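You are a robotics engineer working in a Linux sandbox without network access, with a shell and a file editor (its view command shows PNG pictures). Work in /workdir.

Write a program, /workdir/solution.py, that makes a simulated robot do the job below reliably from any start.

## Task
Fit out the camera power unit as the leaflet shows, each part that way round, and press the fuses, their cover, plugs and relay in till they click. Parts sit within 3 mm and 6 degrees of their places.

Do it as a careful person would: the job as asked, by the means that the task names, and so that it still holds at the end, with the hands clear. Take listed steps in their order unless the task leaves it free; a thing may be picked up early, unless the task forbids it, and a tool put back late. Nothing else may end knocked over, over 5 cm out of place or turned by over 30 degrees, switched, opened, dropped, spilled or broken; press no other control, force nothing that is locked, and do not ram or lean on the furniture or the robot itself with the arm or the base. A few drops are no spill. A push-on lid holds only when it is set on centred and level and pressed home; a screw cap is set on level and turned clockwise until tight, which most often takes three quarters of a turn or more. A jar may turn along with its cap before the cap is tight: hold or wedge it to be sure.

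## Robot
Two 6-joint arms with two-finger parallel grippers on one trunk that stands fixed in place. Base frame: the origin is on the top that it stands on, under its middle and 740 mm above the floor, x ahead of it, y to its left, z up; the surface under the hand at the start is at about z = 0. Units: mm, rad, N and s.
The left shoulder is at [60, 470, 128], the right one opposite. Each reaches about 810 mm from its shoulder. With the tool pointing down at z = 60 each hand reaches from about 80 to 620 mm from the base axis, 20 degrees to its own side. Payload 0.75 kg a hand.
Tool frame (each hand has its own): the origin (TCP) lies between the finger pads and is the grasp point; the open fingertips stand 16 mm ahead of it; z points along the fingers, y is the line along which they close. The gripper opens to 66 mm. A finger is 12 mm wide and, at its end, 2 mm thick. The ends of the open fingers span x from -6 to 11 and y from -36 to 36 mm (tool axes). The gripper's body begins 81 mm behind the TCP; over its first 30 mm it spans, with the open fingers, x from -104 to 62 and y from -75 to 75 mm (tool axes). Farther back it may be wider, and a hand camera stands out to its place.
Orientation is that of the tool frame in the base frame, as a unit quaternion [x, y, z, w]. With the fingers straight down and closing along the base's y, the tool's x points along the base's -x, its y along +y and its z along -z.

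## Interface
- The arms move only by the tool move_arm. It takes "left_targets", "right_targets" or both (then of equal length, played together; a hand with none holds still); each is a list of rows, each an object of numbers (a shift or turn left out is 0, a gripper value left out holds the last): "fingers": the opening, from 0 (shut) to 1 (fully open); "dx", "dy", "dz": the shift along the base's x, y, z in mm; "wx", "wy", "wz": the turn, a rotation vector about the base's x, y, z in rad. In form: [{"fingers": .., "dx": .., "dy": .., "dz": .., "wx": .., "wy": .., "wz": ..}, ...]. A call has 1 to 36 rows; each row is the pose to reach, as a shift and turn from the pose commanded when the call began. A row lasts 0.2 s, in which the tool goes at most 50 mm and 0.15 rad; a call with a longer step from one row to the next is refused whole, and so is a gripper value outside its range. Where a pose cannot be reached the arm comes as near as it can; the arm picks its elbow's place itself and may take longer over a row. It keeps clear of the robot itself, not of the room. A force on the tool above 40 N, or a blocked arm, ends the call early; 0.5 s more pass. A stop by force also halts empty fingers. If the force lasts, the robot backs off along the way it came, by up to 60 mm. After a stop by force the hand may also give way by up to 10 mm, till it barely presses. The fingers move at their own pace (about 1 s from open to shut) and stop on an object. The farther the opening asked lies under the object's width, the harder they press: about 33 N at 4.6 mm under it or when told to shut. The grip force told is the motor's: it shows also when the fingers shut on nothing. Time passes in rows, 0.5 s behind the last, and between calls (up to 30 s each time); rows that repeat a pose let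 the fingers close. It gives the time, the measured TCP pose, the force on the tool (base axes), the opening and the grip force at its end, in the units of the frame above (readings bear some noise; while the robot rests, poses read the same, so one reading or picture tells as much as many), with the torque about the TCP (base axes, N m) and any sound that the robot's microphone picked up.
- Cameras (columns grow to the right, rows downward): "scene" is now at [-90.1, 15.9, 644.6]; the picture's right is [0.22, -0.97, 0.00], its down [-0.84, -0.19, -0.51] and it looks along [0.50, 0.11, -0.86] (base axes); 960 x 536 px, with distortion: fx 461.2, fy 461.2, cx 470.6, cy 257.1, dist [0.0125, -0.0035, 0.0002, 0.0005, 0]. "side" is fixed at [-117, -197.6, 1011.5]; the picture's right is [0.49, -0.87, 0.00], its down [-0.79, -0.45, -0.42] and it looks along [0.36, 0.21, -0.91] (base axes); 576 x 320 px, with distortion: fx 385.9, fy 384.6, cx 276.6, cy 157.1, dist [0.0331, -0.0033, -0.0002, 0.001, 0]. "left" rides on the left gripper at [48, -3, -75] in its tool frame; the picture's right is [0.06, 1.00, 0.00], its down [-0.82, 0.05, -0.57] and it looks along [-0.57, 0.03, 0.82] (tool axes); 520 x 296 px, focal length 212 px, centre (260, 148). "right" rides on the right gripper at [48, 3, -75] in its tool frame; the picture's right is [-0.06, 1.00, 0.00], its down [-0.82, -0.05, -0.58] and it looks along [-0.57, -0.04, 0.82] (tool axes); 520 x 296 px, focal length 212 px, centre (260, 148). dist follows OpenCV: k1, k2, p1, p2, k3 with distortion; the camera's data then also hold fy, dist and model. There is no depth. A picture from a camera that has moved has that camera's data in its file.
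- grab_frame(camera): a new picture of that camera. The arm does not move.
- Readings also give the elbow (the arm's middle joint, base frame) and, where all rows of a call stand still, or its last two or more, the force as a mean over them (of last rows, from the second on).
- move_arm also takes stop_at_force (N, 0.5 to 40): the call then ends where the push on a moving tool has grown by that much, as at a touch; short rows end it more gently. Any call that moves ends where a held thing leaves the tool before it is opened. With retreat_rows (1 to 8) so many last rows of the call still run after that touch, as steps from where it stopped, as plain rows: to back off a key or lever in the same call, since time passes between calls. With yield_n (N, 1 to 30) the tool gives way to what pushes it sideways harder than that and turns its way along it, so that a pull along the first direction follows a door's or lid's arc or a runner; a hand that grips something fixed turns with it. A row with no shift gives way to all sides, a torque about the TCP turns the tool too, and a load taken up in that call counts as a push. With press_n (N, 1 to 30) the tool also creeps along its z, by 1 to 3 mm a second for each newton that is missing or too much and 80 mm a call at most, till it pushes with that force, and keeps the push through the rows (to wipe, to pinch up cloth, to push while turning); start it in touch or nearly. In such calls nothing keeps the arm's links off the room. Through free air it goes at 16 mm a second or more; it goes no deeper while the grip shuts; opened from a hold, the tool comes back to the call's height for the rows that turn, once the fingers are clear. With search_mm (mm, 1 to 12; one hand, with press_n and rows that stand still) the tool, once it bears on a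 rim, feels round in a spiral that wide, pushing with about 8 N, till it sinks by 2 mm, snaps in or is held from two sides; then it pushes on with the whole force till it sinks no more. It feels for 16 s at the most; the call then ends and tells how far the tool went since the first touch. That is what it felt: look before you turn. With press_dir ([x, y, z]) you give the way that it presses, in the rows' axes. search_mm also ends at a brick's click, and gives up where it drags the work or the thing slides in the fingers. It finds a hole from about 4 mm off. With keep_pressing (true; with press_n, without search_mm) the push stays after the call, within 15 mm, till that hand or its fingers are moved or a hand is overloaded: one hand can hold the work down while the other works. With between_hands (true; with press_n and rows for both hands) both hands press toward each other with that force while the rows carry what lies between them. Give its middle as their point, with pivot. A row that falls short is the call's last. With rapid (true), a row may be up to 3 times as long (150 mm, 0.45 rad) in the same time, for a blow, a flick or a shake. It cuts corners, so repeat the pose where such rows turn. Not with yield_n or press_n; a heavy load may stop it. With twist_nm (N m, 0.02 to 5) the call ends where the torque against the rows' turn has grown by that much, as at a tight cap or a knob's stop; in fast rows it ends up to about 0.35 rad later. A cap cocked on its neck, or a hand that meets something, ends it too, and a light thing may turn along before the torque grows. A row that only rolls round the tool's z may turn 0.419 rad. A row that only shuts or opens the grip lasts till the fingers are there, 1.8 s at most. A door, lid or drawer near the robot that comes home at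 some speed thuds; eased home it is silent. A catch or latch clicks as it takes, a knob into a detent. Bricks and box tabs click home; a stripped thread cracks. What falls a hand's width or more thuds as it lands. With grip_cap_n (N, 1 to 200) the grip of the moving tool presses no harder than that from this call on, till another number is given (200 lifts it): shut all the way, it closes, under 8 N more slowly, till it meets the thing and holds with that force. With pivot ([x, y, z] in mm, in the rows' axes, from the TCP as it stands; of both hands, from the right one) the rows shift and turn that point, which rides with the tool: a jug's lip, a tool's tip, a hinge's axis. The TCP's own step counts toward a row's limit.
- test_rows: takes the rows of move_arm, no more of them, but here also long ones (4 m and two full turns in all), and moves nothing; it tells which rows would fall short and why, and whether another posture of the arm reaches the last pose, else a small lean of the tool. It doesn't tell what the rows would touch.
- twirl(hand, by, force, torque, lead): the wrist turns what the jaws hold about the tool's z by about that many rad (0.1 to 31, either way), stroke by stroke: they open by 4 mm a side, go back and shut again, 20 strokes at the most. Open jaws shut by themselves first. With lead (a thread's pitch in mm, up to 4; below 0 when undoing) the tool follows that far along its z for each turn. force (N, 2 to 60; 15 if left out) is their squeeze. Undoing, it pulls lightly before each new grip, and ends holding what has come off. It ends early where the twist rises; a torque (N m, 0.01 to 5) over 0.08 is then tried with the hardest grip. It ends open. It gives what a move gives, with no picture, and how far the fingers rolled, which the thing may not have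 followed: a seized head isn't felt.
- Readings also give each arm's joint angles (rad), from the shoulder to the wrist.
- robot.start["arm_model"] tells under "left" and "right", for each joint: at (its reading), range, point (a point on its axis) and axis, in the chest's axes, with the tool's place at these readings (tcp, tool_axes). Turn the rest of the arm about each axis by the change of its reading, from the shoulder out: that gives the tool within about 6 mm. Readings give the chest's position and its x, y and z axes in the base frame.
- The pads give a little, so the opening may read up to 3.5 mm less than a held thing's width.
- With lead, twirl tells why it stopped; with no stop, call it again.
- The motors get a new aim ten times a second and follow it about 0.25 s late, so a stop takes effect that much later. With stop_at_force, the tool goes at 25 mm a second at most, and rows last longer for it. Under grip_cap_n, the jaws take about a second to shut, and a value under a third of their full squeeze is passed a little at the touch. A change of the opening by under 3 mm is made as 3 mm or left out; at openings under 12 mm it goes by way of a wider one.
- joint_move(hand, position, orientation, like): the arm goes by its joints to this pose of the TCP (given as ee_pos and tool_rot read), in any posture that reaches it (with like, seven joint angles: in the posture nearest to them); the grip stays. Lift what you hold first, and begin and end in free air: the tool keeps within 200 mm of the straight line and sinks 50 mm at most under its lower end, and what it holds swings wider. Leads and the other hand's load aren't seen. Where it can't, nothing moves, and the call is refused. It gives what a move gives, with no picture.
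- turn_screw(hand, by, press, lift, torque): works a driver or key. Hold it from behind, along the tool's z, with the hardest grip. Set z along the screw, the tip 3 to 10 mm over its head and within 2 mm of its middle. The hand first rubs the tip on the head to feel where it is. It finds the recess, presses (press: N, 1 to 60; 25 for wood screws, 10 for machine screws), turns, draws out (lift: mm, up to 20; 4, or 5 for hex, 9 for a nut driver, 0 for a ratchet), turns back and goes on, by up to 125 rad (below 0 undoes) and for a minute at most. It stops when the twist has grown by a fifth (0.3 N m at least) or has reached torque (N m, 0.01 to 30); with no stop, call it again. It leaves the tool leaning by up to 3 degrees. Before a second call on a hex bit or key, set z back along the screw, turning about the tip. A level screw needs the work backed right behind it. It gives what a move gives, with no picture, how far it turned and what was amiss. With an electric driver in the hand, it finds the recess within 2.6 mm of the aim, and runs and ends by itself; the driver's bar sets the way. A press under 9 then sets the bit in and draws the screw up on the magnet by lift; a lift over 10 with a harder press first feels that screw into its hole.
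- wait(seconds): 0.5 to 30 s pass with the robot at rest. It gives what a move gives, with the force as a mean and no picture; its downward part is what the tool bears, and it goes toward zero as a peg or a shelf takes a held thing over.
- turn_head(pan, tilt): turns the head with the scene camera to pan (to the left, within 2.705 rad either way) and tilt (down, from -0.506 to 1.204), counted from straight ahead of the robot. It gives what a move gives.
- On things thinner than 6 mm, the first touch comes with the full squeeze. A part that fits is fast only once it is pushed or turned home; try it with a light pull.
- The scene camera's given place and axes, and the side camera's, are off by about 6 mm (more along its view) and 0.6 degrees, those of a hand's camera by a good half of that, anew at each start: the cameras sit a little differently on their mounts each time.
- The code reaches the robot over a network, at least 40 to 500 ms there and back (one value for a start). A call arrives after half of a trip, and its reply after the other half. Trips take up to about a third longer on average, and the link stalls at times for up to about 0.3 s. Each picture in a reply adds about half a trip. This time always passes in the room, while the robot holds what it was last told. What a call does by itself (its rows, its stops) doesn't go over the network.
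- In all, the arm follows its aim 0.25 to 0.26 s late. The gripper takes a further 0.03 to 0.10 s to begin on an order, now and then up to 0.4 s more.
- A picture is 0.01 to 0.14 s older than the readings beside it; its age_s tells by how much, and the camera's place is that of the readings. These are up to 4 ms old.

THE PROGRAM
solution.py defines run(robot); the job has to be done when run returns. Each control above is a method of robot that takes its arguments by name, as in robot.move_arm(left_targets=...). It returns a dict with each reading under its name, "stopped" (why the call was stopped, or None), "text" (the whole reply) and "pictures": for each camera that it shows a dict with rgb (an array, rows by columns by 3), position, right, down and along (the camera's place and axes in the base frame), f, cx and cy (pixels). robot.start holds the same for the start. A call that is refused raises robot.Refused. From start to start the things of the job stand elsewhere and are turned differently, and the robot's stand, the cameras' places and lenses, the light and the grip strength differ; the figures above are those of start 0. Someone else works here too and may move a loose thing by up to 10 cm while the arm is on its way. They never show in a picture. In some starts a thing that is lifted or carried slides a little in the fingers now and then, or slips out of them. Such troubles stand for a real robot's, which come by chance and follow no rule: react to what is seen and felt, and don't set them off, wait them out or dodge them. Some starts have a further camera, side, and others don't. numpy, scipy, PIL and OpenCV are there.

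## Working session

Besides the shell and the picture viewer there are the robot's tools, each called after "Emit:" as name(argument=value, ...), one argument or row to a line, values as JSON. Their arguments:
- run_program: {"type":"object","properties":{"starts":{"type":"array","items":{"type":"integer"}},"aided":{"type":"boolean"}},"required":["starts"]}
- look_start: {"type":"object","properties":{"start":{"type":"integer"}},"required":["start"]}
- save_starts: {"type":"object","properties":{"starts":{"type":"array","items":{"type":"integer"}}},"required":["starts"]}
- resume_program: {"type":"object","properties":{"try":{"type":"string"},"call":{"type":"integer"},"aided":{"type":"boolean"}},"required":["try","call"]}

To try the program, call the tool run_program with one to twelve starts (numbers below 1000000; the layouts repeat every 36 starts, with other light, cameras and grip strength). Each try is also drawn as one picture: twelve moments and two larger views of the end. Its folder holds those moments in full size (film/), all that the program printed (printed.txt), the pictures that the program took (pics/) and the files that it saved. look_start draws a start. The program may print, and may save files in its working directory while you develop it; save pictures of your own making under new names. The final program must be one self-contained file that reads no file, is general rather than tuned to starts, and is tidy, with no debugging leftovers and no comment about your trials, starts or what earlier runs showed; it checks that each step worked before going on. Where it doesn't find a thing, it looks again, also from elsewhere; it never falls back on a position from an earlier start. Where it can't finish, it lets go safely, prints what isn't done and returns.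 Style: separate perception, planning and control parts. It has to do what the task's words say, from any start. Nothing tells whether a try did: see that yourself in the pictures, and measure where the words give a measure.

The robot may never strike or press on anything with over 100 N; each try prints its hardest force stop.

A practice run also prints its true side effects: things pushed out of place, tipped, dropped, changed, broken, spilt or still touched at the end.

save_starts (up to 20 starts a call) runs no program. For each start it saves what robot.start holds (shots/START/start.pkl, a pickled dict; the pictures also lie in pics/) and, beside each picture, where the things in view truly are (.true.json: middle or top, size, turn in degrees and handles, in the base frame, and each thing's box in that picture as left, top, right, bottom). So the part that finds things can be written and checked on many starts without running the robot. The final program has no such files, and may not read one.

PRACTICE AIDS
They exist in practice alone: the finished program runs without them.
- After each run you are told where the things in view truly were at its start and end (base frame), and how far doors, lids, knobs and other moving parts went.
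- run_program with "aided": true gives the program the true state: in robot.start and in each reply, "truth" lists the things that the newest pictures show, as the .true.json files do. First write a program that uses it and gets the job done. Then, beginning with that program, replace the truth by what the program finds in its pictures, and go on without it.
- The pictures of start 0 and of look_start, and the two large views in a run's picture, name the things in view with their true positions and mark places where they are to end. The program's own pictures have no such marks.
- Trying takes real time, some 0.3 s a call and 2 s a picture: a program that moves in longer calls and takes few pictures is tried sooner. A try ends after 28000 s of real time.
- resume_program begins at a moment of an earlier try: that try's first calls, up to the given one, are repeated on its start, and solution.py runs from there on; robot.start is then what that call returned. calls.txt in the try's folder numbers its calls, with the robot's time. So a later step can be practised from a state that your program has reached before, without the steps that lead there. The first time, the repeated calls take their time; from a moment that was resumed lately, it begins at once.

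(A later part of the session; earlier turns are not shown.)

```bash
cd /workdir; wc -l src/*.py dev/devtools.py; cat src/70_job.py
```

```text
    90 src/10_geometry.py
    87 src/20_kinematics.py
   216 src/30_shapes.py
   262 src/40_vision.py
    96 src/42_hand.py
    81 src/44_parts.py
   208 src/46_survey.py
    86 src/48_scene.py
   191 src/50_planning.py
   163 src/52_grips.py
   249 src/60_control.py
   308 src/70_job.py
    50 dev/devtools.py
  2087 total


# ======================================================================================
# The job
# ======================================================================================

ATTEMPTS = 8


class Job:
    """Takes the leaflet's steps in their order, and checks each before the next."""

    def __init__(self, robot):
        self.scene = Scene()
        self.cell = Cell(robot, self.scene)
        self.left, self.hold = self.cell.arms["left"], None

    def run(self):
        for _ in range(3):
            for part in self.scene.parts:
                if not part.done and not self.attempt(self.fit, part):
                    return
            self.attempt(self.check_all)
            if all(part.done for part in self.scene.parts):
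                return

    def attempt(self, step, *arguments):
        for _ in range(ATTEMPTS):
            try:
                step(*arguments)
                return True
            except (Trouble, self.cell.robot.Refused) as trouble:
                trace("TROUBLE", trouble)  #dev
                self.get_clear()
        return False

    def finish(self):
        self.get_clear()
        for side in self.cell.arms:
            self.attempt(self.cell.park, side)
        missing = [part.kind.name for part in self.scene.parts if not part.done]
        print("Not done: " + ", ".join(missing) if missing else "All parts are fitted.")

    def get_clear(self):
        """After trouble: puts back what is held, and takes the hands out of touch."""
        try:
            if self.hold is not None:
                self.hold.arm.set_gap(0)
                if self.hold.arm.gap > 2:
                    self.hold.arm.rise(max(5.0, 45 - self.hold.pose[2, 3]))
                    self.put(self.hold.origin)
        except (Trouble, self.cell.robot.Refused):
            pass
        if self.hold is not None:
            self.hold.part.last_seen = apply(self.hold.pose, self.hold.part.shape.centre)
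            self.let_go()
        for arm in self.cell.arms.values():
            if arm.pose[2, 3] < 70:
                arm.rise(70 - arm.pose[2, 3])

    def fit(self, part):
        checkpoint("fit " + part.kind.name, self)  #dev
        if not part.seated:
            self.find(part)
            for _ in range(4):
                move = self.choose(part)
                self.pick(part, move)
                if move.place is None:
                    self.insert()
                    break
                self.put(move.place)
            else:
                raise Trouble("it can't be brought into a hold that fits")
        self.secure(part)

    # Finding

    def find(self, part):
        """Gets a rough pose of the part: from the head, else by going over the table with the hands."""
        self.cell.survey()
        if self.scene.chassis.pose is None:
            raise Trouble("the chassis is not in sight")
        self.cell.calibrate("left")
        for place in self.hiding_places(part) if part.pose is None else ():
            side = "left" if place[1] > -80 else "right"
            self.cell.calibrate(side)
            try:
                overview = Overview(self.cell.view(side, place, 230))
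            except Trouble:
                continue
            keep("search " + part.kind.name, overview.picture)  #dev
            allowed = self.scene.open_cells(overview, [self.scene.chassis])
            part.pose = find_parts(overview, [part], allowed, self.scene.missed, 0.5).get(part)
            if part.pose is not None:
                break
        if part.pose is None:
            raise Trouble("it is nowhere to be seen")

    def hiding_places(self, part):
        places = [] if part.last_seen is None else [part.last_seen]
        places += [thing.centre for thing in self.scene.stand()] + [self.scene.chassis.centre]
        rows = [(x, y, 0) for row, y in enumerate(range(540, -400, -170)) for x in (110, 280, 450)[::(-1) ** row]]
        return [np.r_[place[:2], 10.0] for place in places + rows]

    def choose(self, part):
        """Measures the part with the hand that is to take it, and plans that move."""
        planners, chassis = self.cell.planners, self.scene.chassis
        side = "left" if any(picks(planners["left"], "left", part, part.pose, False)) else None
        side = side or ("left" if part.centre[1] > -40 else "right")
        self.locate(side, part)
        move = next_move(planners, ["left", "right"], part, chassis.pose)
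        if move is not None and move.side != side:
            self.locate(move.side, part)
            move = next_move(planners, [move.side], part, chassis.pose)
        if move is None:
            raise Trouble("there is no way to take it")
        return move

    def locate(self, side, part):
        """Measures a part's pose from two sides, and from a third where its two ends are hard to tell apart."""
        self.cell.calibrate(side)
        kind, centre, pictures = part.kind, part.centre, []
        part.last_seen = centre
        while len(pictures) < 3:
            pictures.append(self.cell.view(side, centre, 145 if kind.small else 205, pictures, [part]))
            if len(pictures) > 1:
                score, lead, fit = recognise(pictures, kind, centre, 16)
                tint = np.mean([colour_match(picture, kind, fit.pose) for picture in pictures])
                trace("located", kind.name, side, "score", score, "lead", lead, "tint", tint, fit.share, fit.count, apply(fit.pose, part.shape.centre), fit.pose[2, :3], "was", centre)  #dev
                if score > 0.5 and lead > 0.04:
                    break
        for picture in pictures: keep("look " + kind.name, picture, [(kind.name, fit.pose)])  #dev
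        if score < 0.4 or fit.share < 0.55 or tint < 0.03:
            self.scene.missed.append((kind, centre))
            raise Trouble("it is not where it seemed to be")
        part.pose, part.doubt = fit.pose, 0.0
        self.scene.sight_neighbours(pictures, part)

    # Taking and laying down

    def pick(self, part, move):
        arm, grip, shape = self.cell.arms[move.side], move.grip, part.kind.fine
        trace("pick", part.kind.name, move.side, "cost", move.cost, "gap", move.gap, "depth", grip.depth, "width", grip.width, (part.pose @ grip.pose)[:3, 2], "staged" if move.place is not None else "")  #dev
        self.cell.travel(move.side, shift(z=grip.depth + 14) @ part.pose @ grip.pose, move.gap)
        picture = arm.look()
        fit = fit_edges([picture], shape, part.pose, belief([2, 2, 0.7], [0.01, 0.01, 0.02]), (5, 4, 3, 2, 2))
        trace("  above", fit.share, fit.count, step_between(part.pose, fit.pose) * D, "like", likeness(picture, part.shape, fit.pose), "ev", evidence(picture, shape, fit.pose))  #dev
        keep("above " + part.kind.name, picture, [(part.kind.name, fit.pose)])  #dev
        if fit.share < 0.5:
            raise Trouble("it is no longer there")
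        part.pose, goal = fit.pose, fit.pose @ grip.pose
        for height in (grip.depth + 3, 2.5, -0.7):
            if not arm.move(shift(z=height) @ goal, 6, free=height > 0):
                raise Trouble("the hand met something on its way down")
        off = step_between(goal, arm.pose)
        trace("  down", off * D, arm.force)  #dev
        if off[2] > min(3.0, 0.6 * grip.depth):
            raise Trouble("the fingers do not get down beside it")
        off = step_between(np.eye(4), inverse(goal) @ arm.pose)
        grasp = grip.pose @ shift(off[0], 0, off[2]) @ turn(1, off[4])
        self.hold = hold = Hold(arm, part, grip, part.pose, grasp, grasp)
        arm.set_gap(0)
        trace("  shut", arm.gap, step_between(goal, arm.pose) * D)  #dev
        if not hold.firm():
            self.let_go()
            raise Trouble("the fingers did not shut on it as they should")
        arm.move(shift(z=22) @ goal, 6)
        self.regard(1.0)
        hold.grasp = hold.tool

    def regard(self, doubt):
        """Looks at the held part and notes how it sits in the fingers; gives the picture."""
        hold = self.hold
        if not hold.firm():
            raise Trouble("it has slipped out")
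        picture = hold.arm.look(hold.grip.width + 2.5)
        fit = fit_held(picture, hold.arm.pose, hold.part.kind.fine, hold.grasp, doubt)
        hold.tool, hold.part.pose = inverse(fit.pose) @ hold.arm.pose, fit.pose
        trace("  held", hold.arm.gap, fit.share, fit.count, step_between(inverse(hold.grasp), inverse(hold.tool)) * D, "ev", evidence(picture, hold.part.kind.fine, fit.pose))  #dev
        keep("held " + hold.part.kind.name, picture, [(hold.part.kind.name, fit.pose)], tool=hold.arm.pose, gap=hold.arm.gap, grasp=hold.grasp, doubt=doubt, chassis=self.scene.chassis.pose)  #dev
        return picture

    def put(self, place):
        hold = self.hold
        self.cell.travel(hold.arm.side, shift(z=12) @ place @ hold.tool, None, hold)
        self.regard(0.7)
        for height in (3, -0.7):
            hold.arm.move(shift(z=height) @ place @ hold.tool, 5, free=height > 0)
        hold.part.pose = place
        self.let_go()

    def let_go(self):
        hold, self.hold = self.hold, None
        hold.arm.set_gap(min(FULL_GAP, max(hold.arm.gap, hold.grip.width) + 9))
        hold.arm.rise(hold.grip.depth + 18, 6)

    # Fitting

    def insert(self):
        """Sets the held part into its seat, and lets it go once it is caught there."""
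        hold, arm, chassis = self.hold, self.left, self.scene.chassis
        part, kind = hold.part, hold.part.kind
        way = best_seat(self.cell.planners["left"], part, chassis.pose, hold.tool, hold.grip.width)[0]
        if way is None:
            raise Trouble("held like this, it does not go into its seat")
        part.seat = seats_of(part, np.eye(4))[way]

        def goal(height):
            return shift(z=height) @ chassis.pose @ part.seat @ hold.tool

        def aim_anew():
            if not self.scene.sight_chassis(self.regard(0.5)):
                raise Trouble("the chassis is not where it was")
            trace("  off seat", step_between(goal(0), arm.pose) * D, arm.force, truth_note(self, part))  #dev

        def above():
            return step_between(goal(0), arm.pose)[2]

        self.cell.travel("left", goal(kind.rim + 12), None, hold)
        for _ in range(3):
            aim_anew()
            arm.move(goal(kind.rim + 4), 4)
            aim_anew()
            arm.sounds.clear()
            arm.move(goal(kind.rim + 1.5), 4)
            for height in np.arange(kind.rim - 2.5, kind.entry - 4, -2.5):
                if not arm.move(goal(height), 3, free=False) or above() > height + 3.5:
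                    break
            trace("  lowered", height, step_between(goal(0), arm.pose) * D, arm.force)  #dev
            if above() > kind.entry + 1.0 and "snap" not in arm.sounds:
                arm.feel_in(10 if kind.clicks else 6)
            aim_anew()
            if above() < kind.entry + 2.5 or "snap" in arm.sounds:
                arm.push(arm.pose, 3)
                part.seated = True
                return self.let_go()
            arm.rise(kind.rim + 10 - above(), 4)
        raise Trouble("it does not find its way into its seat")

    def inspect(self, part, picture):
        """Measures a part in the chassis; gives its step from its seat."""
        if not self.scene.sight_chassis(picture):
            raise Trouble("the chassis is not where it was")
        seat, shape = self.scene.chassis.pose @ part.seat, part.kind.fine
        picture = picture.without([other for other in self.scene.seated() if hides(other, part, picture)])
        fits = [fit_closely(picture, shape, shift(z=height) @ seat, [1, 1, 3], 0.03) for height in (0, 3, 6)]
        scores = [evidence(picture, shape, fit.pose) for fit in fits]
        fit = fits[int(np.argmax(scores))]
        part.pose = fit.pose
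        trace("  inspect", part.kind.name, fit.share, fit.count, step_between(seat, fit.pose) * D, "ev", np.array(scores), truth_note(self, part))  #dev
        keep("inspect " + part.kind.name, picture, [(part.kind.name, fit.pose), ("chassis", self.scene.chassis.pose)])  #dev
        return step_between(seat, fit.pose) if max(scores) > 0.2 else None

    def secure(self, part):
        """Checks that a part that was let go sits in its seat, and presses it till it clicks."""
        seat = self.scene.chassis.pose @ part.seat
        tool, gap = pressing_tool(self.cell.planners["left"], part, seat, self.left.q)
        self.cell.travel("left", shift(z=24) @ seat @ tool, FULL_GAP)
        off = self.inspect(part, self.left.look())
        if off is None or off[2] > (part.kind.entry + 4 if part.kind.clicks else 2.5):
            part.seated, part.last_seen = False, part.centre
            raise Trouble("it is not in its seat")
        if part.kind.clicks and not (self.clicked() and off[2] < 1.5):
            self.press(part, tool, gap, max(0.0, off[2]))
            off = self.inspect(part, self.left.look())
            if off is None or off[2] > (1.5 if self.clicked() else 0.6):
                raise Trouble("it does not click in")
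        part.done = True
        self.left.sounds.clear()

    def clicked(self):
        sounds = [sound for sound in self.left.sounds if sound in ("snap", "pop")]
        return sounds[-1:] == ["snap"]

    def press(self, part, tool, gap, above):
        arm, goal = self.left, self.scene.chassis.pose @ part.seat @ tool
        arm.move(shift(z=above + 12) @ goal, 6)
        arm.set_gap(gap)
        for height in (above + 6, above + 2, above):
            arm.move(shift(z=height) @ goal, 4, free=height > above)
        arm.sounds.clear()
        for force in range(4, 29, 4):
            going = arm.push(goal, force)
            trace("  push", force, step_between(goal, arm.pose) * D, arm.force)  #dev
            if not going or self.clicked() or arm.force[2] > 32:
                break
        arm.rise(24 - step_between(goal, arm.pose)[2], 6)
        arm.set_gap(FULL_GAP)

    def check_all(self):
        pass


def hides(other, part, picture):
    """Whether one part stands between the camera and another."""
    eye = picture.pose[:3, 3]
    rays = (apply(part.pose, part.shape.corners) - eye) @ other.pose[:3, :3]
    return other is not part and other.kind.name != "fuse cover" and (other.shape.cast(apply(inverse(other.pose), eye), rays)[0] < 1).any()


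def run(robot):
    robot = Counted(robot)  #dev
    job = Job(robot)
    job = resumed(job)  #dev
    try:
        job.run()
    finally:
        job.finish()
```

```bash
cd /workdir; cat src/60_control.py
```

```text
# ======================================================================================
# Control
# ======================================================================================

class Trouble(Exception):
    """A step that did not work out."""


STIFFNESS = np.array([147.0, 240.0, 290.0, 72.0, 105.0, 9.0])


class Friction:
    """Each joint trails its command: it rests `sag` past it, less `play` in the way that it last moved."""

    DRIFT = np.array([0.0015, 0.006, 0.004, 0.003, 0.003, 0.002])
    NOISE = np.array([0.001, 0.0015, 0.0018, 0.003, 0.0025, 0.003])

    def __init__(self):
        self.state = np.c_[np.zeros(6), [0.003, 0.018, 0.008, 0.004, 0.005, 0.004]]
        self.doubt = np.array([np.diag([size, size / 2]) ** 2 for size in self.DRIFT])

    @property
    def play(self):
        return self.state[:, 1]

    def sag(self, q):
        usual = np.array([0, -0.005, 0.006, 0, 0.001, 0]) + [0, 0.0032, 0, 0.022, 0.005, 0] * Kinematics.weight_torques(q)
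        return usual + self.state[:, 0]

    def command(self, q, ways):
        return q - self.sag(q) + ways * self.play

    def forget(self, amount):
        self.doubt += np.array([np.diag([size, size / 5]) ** 2 for size in self.DRIFT * min(amount + 0.25, 1.5)])

    def learn(self, q, command, ways):
        misses = np.clip(command - self.command(q, ways), -0.03, 0.03)
        for joint in np.flatnonzero(ways):
            slope = np.array([1.0, -ways[joint]])
            gain = self.doubt[joint] @ slope / (slope @ self.doubt[joint] @ slope + self.NOISE[joint] ** 2)
            self.state[joint] -= gain * misses[joint]
            self.doubt[joint] -= np.outer(gain, slope @ self.doubt[joint])
        self.state[:, 1] = np.clip(self.play, 0.001, 0.03)


class Arm:
    """Moves one arm by its true pose, with the joints' friction made up for."""

    def __init__(self, robot, side):
        self.robot, self.side = robot, side
        self.kinematics, self.friction = Kinematics(side), Friction()
        self.sounds = []
        self.note(robot.start)
        self.aim, self.sure = self.read_pose, False

    def note(self, reply):
        trace_text(reply)  #dev
        self.reply = reply
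        self.read_pose = make_pose(reply[f"{self.side}_ee_pos"], Rotation.from_quat(reply[f"{self.side}_tool_rot"]).as_matrix())
        self.q = self.kinematics.read_joints(self.read_pose)
        self.gap = reply[f"{self.side}_finger_gap"]
        self.force = np.array(reply[f"{self.side}_wrist_force"])
        self.listen(reply)

    def listen(self, reply):
        for line in reply.get("text", "").splitlines():
            if line.startswith("heard"):
                self.sounds += line.replace(",", " ").split()[1:]

    @property
    def pose(self):
        return self.kinematics.true_pose(self.q)

    def look(self, gap=None):
        """A picture from the hand, placed where the camera truly is, with the fingers hidden."""
        reply = self.robot.grab_frame(camera=self.side)
        self.listen(reply)
        picture = Picture.develop(reply["pictures"][self.side])
        self.q = self.kinematics.read_joints(picture.pose @ inverse(self.kinematics.read_mount))
        picture.pose = self.pose @ self.kinematics.mount
        picture.hidden = finger_mask(picture, self.kinematics.mount, gap or self.gap)
        return picture

    def settle(self):
        """Gives the arm an absolute aim in free air, so that the aim is known again."""
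        aim = self.kinematics.read_pose(self.friction.command(self.q, 0))
        try:
            self.note(self.robot.joint_move(hand=self.side, position=aim[:3, 3].tolist(),
                                            orientation=Rotation.from_matrix(aim[:3, :3]).as_quat().tolist()))
        except self.robot.Refused as refusal:
            trace("REFUSED", refusal)  #dev
            return
        self.aim, self.sure = aim, not self.reply["stopped"]

    def send(self, poses, gap=None, **options):
        """Plays aims as rows; False where the arm was stopped or fell short."""
        aims = [self.aim]
        for pose in poses:
            start, step = aims[-1], step_between(aims[-1], pose)
            parts = int(max(np.linalg.norm(step[:3]) / 48, np.linalg.norm(step[3:]) / 0.145)) + 1
            aims += [moved(start, step * (part + 1) / parts) for part in range(parts)]
        aims = aims[1:]
        while aims:
            rows = []
            while aims and len(rows) < 36 and np.linalg.norm((step := step_between(self.aim, aims[0]))[3:]) < 2.8:
                last = aims.pop(0)
                rows.append(dict(zip(("dx", "dy", "dz", "wx", "wy", "wz"), step.round(5).tolist())))
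                if gap is not None:
                    rows[-1]["fingers"] = float(np.clip(gap / FULL_GAP, 0, 1))
            self.note(self.robot.move_arm(**{f"{self.side}_targets": rows}, **options))
            self.aim = last
            if self.reply["stopped"] or "out of reach" in self.reply["text"]:
                self.aim, self.sure = self.read_pose, False
                return False
        return True

    def follow(self, path, gap=None, free=True):
        """Goes through the joint readings, a row each; a move through free air tells more about the friction."""
        anchor, ways, commands = self.q.copy(), np.zeros(6), []
        for q in path:
            moving = abs(q - anchor) > 0.001
            ways[moving], anchor[moving] = np.sign(q - anchor)[moving], q[moving]
            commands.append(self.friction.command(q, ways))
        self.friction.forget(abs(path[-1] - self.q).max())
        done = self.send([self.kinematics.read_pose(command) for command in commands + commands[-1:]], gap)
        if done and free and self.sure:
            self.friction.learn(self.q, commands[-1], ways)
        return done

    def move(self, goal, speed=12.0, **options):
        """A short straight move; speed is per row."""
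        path = straight_path(self.kinematics, self.pose, goal, speed)
        return path is not None and self.follow(path, **options)

    def push(self, pose, force):
        """Bears down with the fingertips, with about this force once the tool has come to the pose."""
        q = self.kinematics.true_joints(pose)
        torques = self.kinematics.jacobian(q).T @ np.r_[0, 0, -force, np.cross(pose[:3, :3] @ TIP, [0, 0, -force])] / 1000
        aim = self.kinematics.read_pose(self.friction.command(q, np.clip(torques / 0.5, -1, 1)) + torques / STIFFNESS)
        return self.send([moved(self.aim, step_between(self.aim, aim) * share) for share in (0.5, 1, 1, 1)])

    def feel_in(self, force):
        """Feels round in a small spiral, with the held part on a rim, till the part sinks."""
        self.send([self.aim] * 2, press_n=force, search_mm=4, press_dir=[0, 0, -1])
        self.aim, self.sure = self.read_pose, False

    def set_gap(self, gap):
        return self.send([self.aim], gap)

    def rise(self, height, speed=8.0):
        """Goes straight up, out of touch with anything."""
        self.move(shift(z=height) @ self.pose, speed, free=False)
        if not self.sure:
            self.settle()


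@dataclass
class Hold:
    """A part in a hand. `grasp` is the tool's pose in the part's frame when it was lifted, and `tool` as last seen."""
    arm: Arm
    part: Part
    grip: Grip
    origin: np.ndarray
    grasp: np.ndarray
    tool: np.ndarray

    @property
    def pose(self):
        return self.arm.pose @ inverse(self.tool)

    def firm(self):
        return abs(self.arm.gap + 1.5 - self.grip.width) < 3.5


class Cell:
    """Both arms, moved among what is known of the table. One works while the other waits at its side."""

    def __init__(self, robot, scene):
        self.robot, self.scene = robot, scene
        self.arms = {side: Arm(robot, side) for side in ("left", "right")}
        self.planners = {side: Planner(arm.kinematics, scene) for side, arm in self.arms.items()}
        self.calibrated, self.parked = set(), set()

    def travel(self, side, pose, gap=None, hold=None):
        self.park("right" if side == "left" else "left")
        self.parked.discard(side)
        self._go(self.arms[side], pose, gap, hold)

    def park(self, side):
        if side not in self.parked:
            self._go(self.arms[side], shift(300, 470 if side == "left" else -470, 250) @ DOWN, FULL_GAP)
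            self.parked.add(side)

    def _go(self, arm, pose, gap, hold=None):
        balls, skip, speed = hand_balls(max(arm.gap, gap or 0)), [], 34.0
        if hold is not None:
            balls, skip, speed = np.vstack([balls, load_balls(hold.part.shape, hold.tool)]), [hold.part], 24.0
        if not arm.sure:
            arm.settle()
        for margin in (12.0, 5.0) if arm.side in self.calibrated else (28.0, 14.0):
            path = self.planners[arm.side].route(arm.q, pose, balls, margin, speed, skip)
            if path is not None:
                if not arm.follow(path, gap):
                    raise Trouble("the arm was stopped on its way")
                return
        raise Trouble("the arm has no free way")

    def survey(self, pan=0.1):
        """Takes a picture of the whole table from the head, with both arms out of the way."""
        for side in self.arms:
            self.park(side)
        self.robot.turn_head(pan=pan, tilt=0.98)
        self.scene.update(Picture.develop(self.robot.grab_frame(camera="scene")["pictures"]["scene"]))

    def view(self, side, point, distance, earlier=(), skip=()):
        """A picture of a point from the hand, if possible from another side than the earlier pictures."""
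        views = [view for farther in (0, 35) for view in self.planners[side].views(point, distance + farther, skip=skip)]
        views = views or self.planners[side].views(point, distance + 70, (-25, 0, 25, 45), 8.0, skip)
        view = best_view(views, self.arms[side].q, [unit(picture.pose[:3, 3] - point) for picture in earlier])
        if view is None:
            raise Trouble("the hand's camera can't get a view")
        self.travel(side, view.pose, FULL_GAP)
        return self.arms[side].look()

    def calibrate(self, side):
        """Learns where a hand truly is, from pictures of the chassis; the left hand's findings set the frame."""
        if side in self.calibrated:
            return
        arm, chassis = self.arms[side], self.scene.chassis.pose
        views = [view for target in apply(chassis, [[-40, 60, 15], [-40, -60, 15], [30, 0, 15]]) for distance in (165, 230)
                 for view in self.planners[side].views(target, distance, (-25, 0, 25, 45), 24) if view.blocked > -4]
        shots = []
        for view in spread_views(views, arm.q, 10):
            self.travel(side, view.pose, FULL_GAP)
            picture = arm.look()
            shots.append((arm.q, picture))
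        found = shots and calibrate(arm.kinematics, shots, arm.gap, chassis, self.scene.seated())
        if not shots or found is None or np.linalg.norm((found - chassis)[:3, 3]) > 40:
            arm.kinematics.errors = Kinematics.USUAL_ERRORS
            for q, picture in shots: keep("cal " + side, picture, [("chassis", found)], q=q)  #dev
            raise Trouble("the hand's camera does not find the chassis")
        trace("calibrated", side, step_between(chassis, found))  #dev
        if side == "left":
            self.scene.anchor(found)
        else:
            arm.kinematics.move_foot(chassis @ inverse(found))
        self.calibrated.add(side)
```

```bash
cd /workdir; cat src/30_shapes.py src/48_scene.py
```

```text
TABLE, WHITE, STEEL, BLACK = (185, 185, 185), (235, 235, 232), (190, 188, 178), (62, 62, 64)
GREEN, ORANGE, BLUE, RED = (70, 180, 85), (235, 120, 35), (50, 100, 205), (215, 45, 45)
WOOD, BOARD_GREEN, PAPER = (215, 160, 105), (45, 125, 65), (320, 316, 300)
FUSE_COLOURS = {"purple": (140, 70, 195), "pink": (235, 120, 165), "orange": (235, 140, 50), "red": RED}
OPPONENT = np.array([[0.2, 0.2, 0.2], [0.7, -0.7, 0.0], [0.4, 0.4, -0.8]])


def corners_of(bounds):
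    return bounds[np.indices((2, 2, 2)).reshape(3, -1).T, range(3)]


class Shape:
    """A thing as coloured boxes, with points spread along their edges; its upright faces are darker by `shade`."""

    def __init__(self, boxes, spacing=3.0, shade=0.58):
        self.shade = shade
        self.low, self.high, colours = (np.array(column, float) for column in zip(*boxes))
        self.colours = colours @ OPPONENT.T
        self.bounds = np.array([self.low.min(0), self.high.max(0)])
        self.centre, self.size = self.bounds.mean(0), self.bounds[1] - self.bounds[0]
        self.corners = corners_of(self.bounds)
        points, tangents = [], []
        for low, high in zip(self.low, self.high):
            size = high - low
            for axis in np.flatnonzero(size > 0.8 * spacing):
                spare = min(1.0, size[axis] / 4)
                count = max(1, round((size[axis] - 2) / (spacing * (1 + size[axis] / 40))))
                length, (i, j) = (size[axis] - 2 * spare) / count, ((axis + 1) % 3, (axis + 2) % 3)
                for u in {high[i], low[i] if size[i] > 0.3 else high[i]}:
                    for v in {high[j], low[j] if size[j] > 0.3 else high[j]}:
                        line = np.empty((count, 3))
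                        line[:, i], line[:, j], line[:, axis] = u, v, low[axis] + spare + (np.arange(count) + 0.5) * length
                        points.append(line)
                        tangents.append(np.tile(np.eye(3)[axis] * length / 2, (count, 1)))
        self.points, self.tangents = np.vstack(points), np.vstack(tangents)

    def cast(self, origin, rays):
        """For each ray: how far it gets, the box that it meets and the axis of that face."""
        slopes = (1 / np.where(abs(rays) < 1e-9, 1e-9, rays)).astype("f4").T[:, :, None]
        first = slopes * (self.low - origin).astype("f4").T[:, None]
        second = slopes * (self.high - origin).astype("f4").T[:, None]
        entries = np.minimum(first, second)
        depth = entries.max(0)
        depth[(depth > np.maximum(first, second).min(0)) | (depth < 0)] = np.inf
        each, nearest = np.arange(len(rays)), depth.argmin(1)
        return depth[each, nearest], nearest, entries[:, each, nearest].argmax(0)

    def distances(self, points):
        beyond = np.maximum(self.low - points[:, None], points[:, None] - self.high)
        return (np.linalg.norm(np.maximum(beyond, 0), axis=2) + np.minimum(beyond.max(2), 0)).min(1)


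def resting(shape, rotation):
    """The pose of a thing that rests on the table over the origin, turned like this."""
    pose = rotation @ shift(*-shape.centre)
    return shift(z=-apply(pose, shape.corners)[:, 2].min()) @ pose


def box(x, y, size_x, size_y, bottom, top, colour):
    return [((x - size_x / 2, y - size_y / 2, bottom), (x + size_x / 2, y + size_y / 2, top), colour)]


def pocket(x, y, size_x, size_y, wall, bottom, floor, top, colour):
    boxes = box(x, y, size_x, size_y, bottom, floor, np.multiply(colour, 0.85))
    for side in (-0.5, 0.5):
        boxes += box(x + side * (size_x + wall), y, wall, size_y + 2 * wall, bottom, top, colour)
        boxes += box(x, y + side * (size_y + wall), size_x, wall, bottom, top, colour)
    return boxes


CHANNELS = (91.0, 57.0, 23.0, -11.0)


def chassis_shape():
    board = 10.5
    boxes = pocket(0, 0, 194, 244, 3, 0, 5.6, 18, (222, 220, 210)) + box(-41, 0, 97.6, 229.6, 9, board, BOARD_GREEN)
    boxes += pocket(56.1, 60, 52.7, 99.6, 4.1, 5, 6.3, 16, BLACK) + pocket(56.1, -60, 43.6, 97.4, 4.1, 5, 6.3, 16, BLACK)
    boxes += pocket(-30, -76, 28.7, 28.7, 3.5, board, 13.0, 22.4, BLACK)
    boxes += box(-28, 40, 3, 126, board, 22.6, BLACK) + box(-4, 40, 3, 126, board, 22.6, BLACK)
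    boxes += box(-16, 40, 21, 124, board, 12.6, (35, 35, 35))
    ends = [103.0] + [y + side for y in CHANNELS for side in (3.1, -3.1)] + [-23.0]
    for left, right in zip(ends[::2], ends[1::2]):
        boxes += box(-16, (left + right) / 2, 21, left - right, board, 22.6, BLACK)
    for y, colour in zip(CHANNELS, FUSE_COLOURS.values()):
        boxes += box(-42, y, 12.9, 22.9, board, board + 0.1, colour)
        boxes += pocket(-66, y, 9.8, 15.1, 2.6, board, 12.6, 20.6, (95, 195, 105))
    return Shape(boxes, 3.6)


def stand_shape():
    boxes = box(0, 0, 110, 160, 0, 6, WOOD)
    return Shape(boxes + box(-22, 0, 27, 150, 6, 15, (135, 137, 140)) + box(30, 0, 17, 150, 6, 15, (135, 137, 140)))


def fuse_shape(colour):
    boxes = box(0, 0, 5, 19, 6.5, 19, colour) + box(0, 0, 5.1, 3.4, 11.9, 17.5, np.add(colour, WHITE) / 2)
    for side in (-1, 1):
        boxes += box(0, 4.6 * side, 0.8, 5, 0, 6.5, STEEL) + box(0, 7.1 * side, 1.8, 2.3, 19, 19.1, STEEL)
    return Shape(boxes, 2.0)


def plug_shape():
    boxes = box(0, 0, 12, 15.5, 8.3, 22.2, GREEN) + box(0, 0, 9, 13.7, 0, 8.3, GREEN)
    for y in (-3.9, 3.9):
        boxes += box(0, y, 4.6, 5, 22.2, 22.3, (30, 30, 30))
        boxes += box(-4, y, 2.5, 4.6, 22.2, 23, ORANGE) + box(4, y, 2.5, 4.6, 22.2, 23, ORANGE)
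    return Shape(boxes, 2.0)


def relay_shape():
    boxes = box(0, 0, 28, 28, 0, 36, BLUE) + box(0, 0, 28.1, 28.1, 12.3, 13.1, (15, 20, 40))
    return Shape(boxes + box(0, 0, 12.6, 12.6, 36, 36.1, WHITE), 2.5)


def supply_shape(fine):
    boxes = box(-7.3, 0, 84, 51.4, 0, 33.4, WHITE) + box(42, 0, 15, 51.4, 0, 15, WHITE) + box(42.5, 0, 12, 42, 15, 25.5, ORANGE)
    if not fine:
        return Shape(boxes + box(-7.3, 0, 75, 43, 33.4, 33.5, (175, 175, 172)), shade=0.35)
    for row, column in np.ndindex(8, 14):
        boxes += box(-43.3 + 5.32 * column + 2.7 * (row % 2), 19.9 - 5.68 * row, 3.1, 3.1, 33.4, 33.5, (50, 50, 50))
    return Shape(boxes, shade=0.35)


def battery_shape():
    boxes = box(0, 0, 97, 43, 0, 52, BLACK) + box(0, -21.5, 80, 0.2, 10, 42, WHITE)
    for y, colour in ((-12, RED), (12, BLUE)):
        boxes += box(39.5, y, 12.5, 14, 52, 52.2, colour)
    return Shape(boxes)


def cover_shape():
    return Shape(box(0, 0, 133, 34, 0, 28, (104, 122, 138)), shade=0.08)


def leaflet_shape():
    """The sheet with its title and its nine pictures; it stands upright here and faces -x."""
    boxes = box(30, 0, 60, 420, 0, 298, PAPER)
    for y, width, bottom, top, grey in ((45, 286, 276, 294, 150), (126, 77, 198, 238, 90), (-18, 87, 185, 223, 190),
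                                        (-115, 85, 185, 227, 160), (128, 80, 110, 155, 190), (-5, 80, 110, 155, 190),
                                        (-138, 80, 110, 155, 190), (148, 95, 10, 73, 190), (-5, 100, 23, 80, 100),
                                        (-136, 82, 12, 81, 110)):
        boxes += box(0, y, 0.2, width, bottom, top, (grey, grey, grey))
    return Shape(boxes)


CHASSIS, STAND, LEAFLET = chassis_shape(), stand_shape(), leaflet_shape()
LEAFLET_LEAN = turn(1, 27 * DEG)


@dataclass(eq=False)
class Kind:
    """A kind of part. It stands on z = 0 of its own frame, and the first box of its shape is what is gripped.

    Its rim is how far above its seat it first meets the chassis, and its entry how far above its seat it
    may be let go. It is spotted by the colour of its marker box, and measured by its fine shape.
    """
    name: str
    shape: Shape
    ways_round: int
    grip_depth: float
    rim: float
    entry: float
    clicks: bool = True
    marker: int = 0
    fine: Shape = None

    def __post_init__(self):
        self.fine = self.fine or self.shape
        self.small = self.shape.size.max() < 50
        self.colour = np.linalg.solve(OPPONENT, self.shape.colours[self.marker])


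@dataclass(eq=False)
class Thing:
    shape: Shape
    pose: np.ndarray = None
    doubt: float = 0.0

    @property
    def centre(self):
        return apply(self.pose, self.shape.centre)


@dataclass(eq=False)
class Part(Thing):
    kind: Kind = None
    seat: np.ndarray = None
    seated: bool = False
    done: bool = False
    last_seen: np.ndarray = None


def parts_in_order():
    """The leaflet's steps: each part with its seat in the chassis."""
    def part(kind, x, y, z, degrees):
        return Part(kind.shape, kind=kind, seat=shift(x, y, z) @ turn(2, degrees * DEG))

    supply = Kind("supply", supply_shape(False), 1, 18.0, 10.0, 0.0, False, 2, supply_shape(True))
    plug = Kind("plug", plug_shape(), 2, 10.5, 7.5, 3.0)
    fuses = [Kind(f"{name} fuse", fuse_shape(colour), 2, 7.0, 10.0, 2.0) for name, colour in FUSE_COLOURS.items()]
    return [part(supply, 56.1, 60, 6, 90),
            part(Kind("battery", battery_shape(), 1, 22.0, 10.0, 0.0, False), 56.1, -60, 6, -90),
            *(part(fuse, -16, y, 12.6, 90) for fuse, y in zip(fuses, CHANNELS)),
            part(Kind("fuse cover", cover_shape(), 2, 14.0, 12.1, 3.0), -16, 40, 10.5, 90),
            *(part(plug, -66, y, 12.6, 0) for y in CHANNELS),
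            part(Kind("relay", relay_shape(), 4, 18.0, 9.4, 3.0), -30, -76, 13.0, 0)]


def fixtures():
    """The robot's post and the feet of its arms."""
    post = Shape(box(0, 0, 94, 56, 0, 45, BLACK) + box(0, 0, 56, 94, 0, 45, BLACK) + box(0, 0, 78, 78, 0, 60, BLACK)
                 + box(0, 0, 56, 56, 60, 110, BLACK) + box(-18, 0, 76, 44, 110, 200, BLACK) + box(-55, 0, 90, 44, 200, 340, BLACK))
    foot = Shape(box(0, 0, 205, 100, 0, 22, BLACK) + box(0, 0, 100, 205, 0, 22, BLACK) + box(0, 0, 160, 160, 0, 22, BLACK)
                 + box(-30, 0, 180, 110, 22, 85, BLACK))
    return [Thing(post, np.eye(4), 3.0), Thing(foot, shift(60, 470), 3.0), Thing(foot, shift(60, -470), 3.0)]


class Scene:
    """What is known of the table."""

    def __init__(self):
        self.parts, self.chassis, self.fixtures = parts_in_order(), Thing(CHASSIS), fixtures()
        self.scenery, self.clutter, self.missed = [], [], []
        self.camera_step, self.picture, self.first_tones = np.eye(4), None, None

    def things(self, skip=()):
        everything = self.fixtures + [self.chassis] + self.scenery + self.parts + self.clutter
        return [thing for thing in everything if thing.pose is not None and thing not in skip]

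    def seated(self):
        return [part for part in self.parts if part.seated]

    def stand(self):
        return [thing for thing in self.scenery if thing.shape is STAND]

    def place_chassis(self, pose):
        for part in self.seated():
            part.pose = pose @ inverse(self.chassis.pose) @ part.pose
        self.chassis.pose = pose

    def anchor(self, chassis):
        """Sets the head's camera right by the chassis' true pose, and reads its last picture again."""
        self.camera_step = camera_step(self.picture, self.chassis.pose, chassis)
        self.chassis.pose, self.first_tones = chassis, None
        self.update(self.picture)

    def open_cells(self, overview, skip=()):
        """The cells where a loose part may show."""
        known = [thing for thing in self.things(skip) if thing not in self.clutter + self.stand()]
        return ~overview.covered(known, 1) & (GROUND[..., 1] > -430) & (GROUND[..., 0] < 640)

    def update(self, picture):
        """Takes in a picture from the head."""
        picture.pose = self.camera_step @ picture.pose
        self.picture, overview = picture, Overview(picture.without(self.fixtures))
        keep("survey", picture)  #dev
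        self._follow_chassis(overview)
        self.scenery = find_boards(overview) + find_leaflet(picture) + find_wall(overview)
        self.first_tones = overview.tone if self.first_tones is None else self.first_tones
        changed = grown(np.linalg.norm(blurred(overview.tone - self.first_tones, 3.0), axis=2) > 0.15, 6)
        loose = [part for part in self.parts if not part.seated]
        allowed = self.open_cells(overview, loose) | (changed & self.open_cells(overview, loose + [self.chassis]))
        found = find_parts(overview, loose, allowed, self.missed, 0.3)
        for part in loose:
            part.pose, part.doubt = found.get(part), 2.0
        self.clutter = find_clutter(overview, self.things(self.clutter))

    def _follow_chassis(self, overview):
        if self.chassis.pose is not None:
            fit = fit_edges([overview.picture.without(self.seated())], CHASSIS, self.chassis.pose, LEVEL, (3, 2, 2))
            trace("  chassis from the head", fit.share, fit.count, step_between(self.chassis.pose, fit.pose) * D)  #dev
            if fit.share > 0.6:
                return self.place_chassis(fit.pose)
        found = find_chassis(overview)
        if found is not None:
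            self.place_chassis(found)

    def sight_chassis(self, picture):
        """Measures the chassis in a picture from the hand; False if it doesn't show where it was thought to be."""
        picture = picture.without([part for part in self.parts if part.pose is not None])
        fit = fit_edges([picture], CHASSIS, self.chassis.pose, belief(4, 0.01), (6, 4, 3, 2, 2))
        if fit.share < 0.6:
            fit = fit_edges([picture], CHASSIS, slide_edges(picture, CHASSIS, self.chassis.pose, 30), belief(6, 0.03), (8, 6, 4, 3, 2, 2))
        trace("    chassis", fit.share, fit.count, step_between(self.chassis.pose, fit.pose) * D)  #dev
        if fit.share < 0.6 or fit.count < 25:
            return False
        self.place_chassis(fit.pose)
        return True

    def sight_neighbours(self, pictures, part):
        """Measures the stand and the chassis anew where the part lies close to them."""
        others = [other for other in self.parts if other.pose is not None]
        for thing in self.stand() + [self.chassis]:
            if thing.shape.distances(apply(inverse(thing.pose), [part.centre]))[0] < part.shape.size.max() / 2 + 30:
                fit = fit_edges([picture.without(others) for picture in pictures], thing.shape, thing.pose, belief(3, 0.01),
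                                (7, 5, 3, 2, 2))
                trace("    neighbour", fit.share, fit.count, step_between(thing.pose, fit.pose) * D)  #dev
                if fit.share > 0.6 and thing is self.chassis:
                    self.place_chassis(fit.pose)
                elif fit.share > 0.6:
                    thing.pose, thing.doubt = fit.pose, 0.0
```

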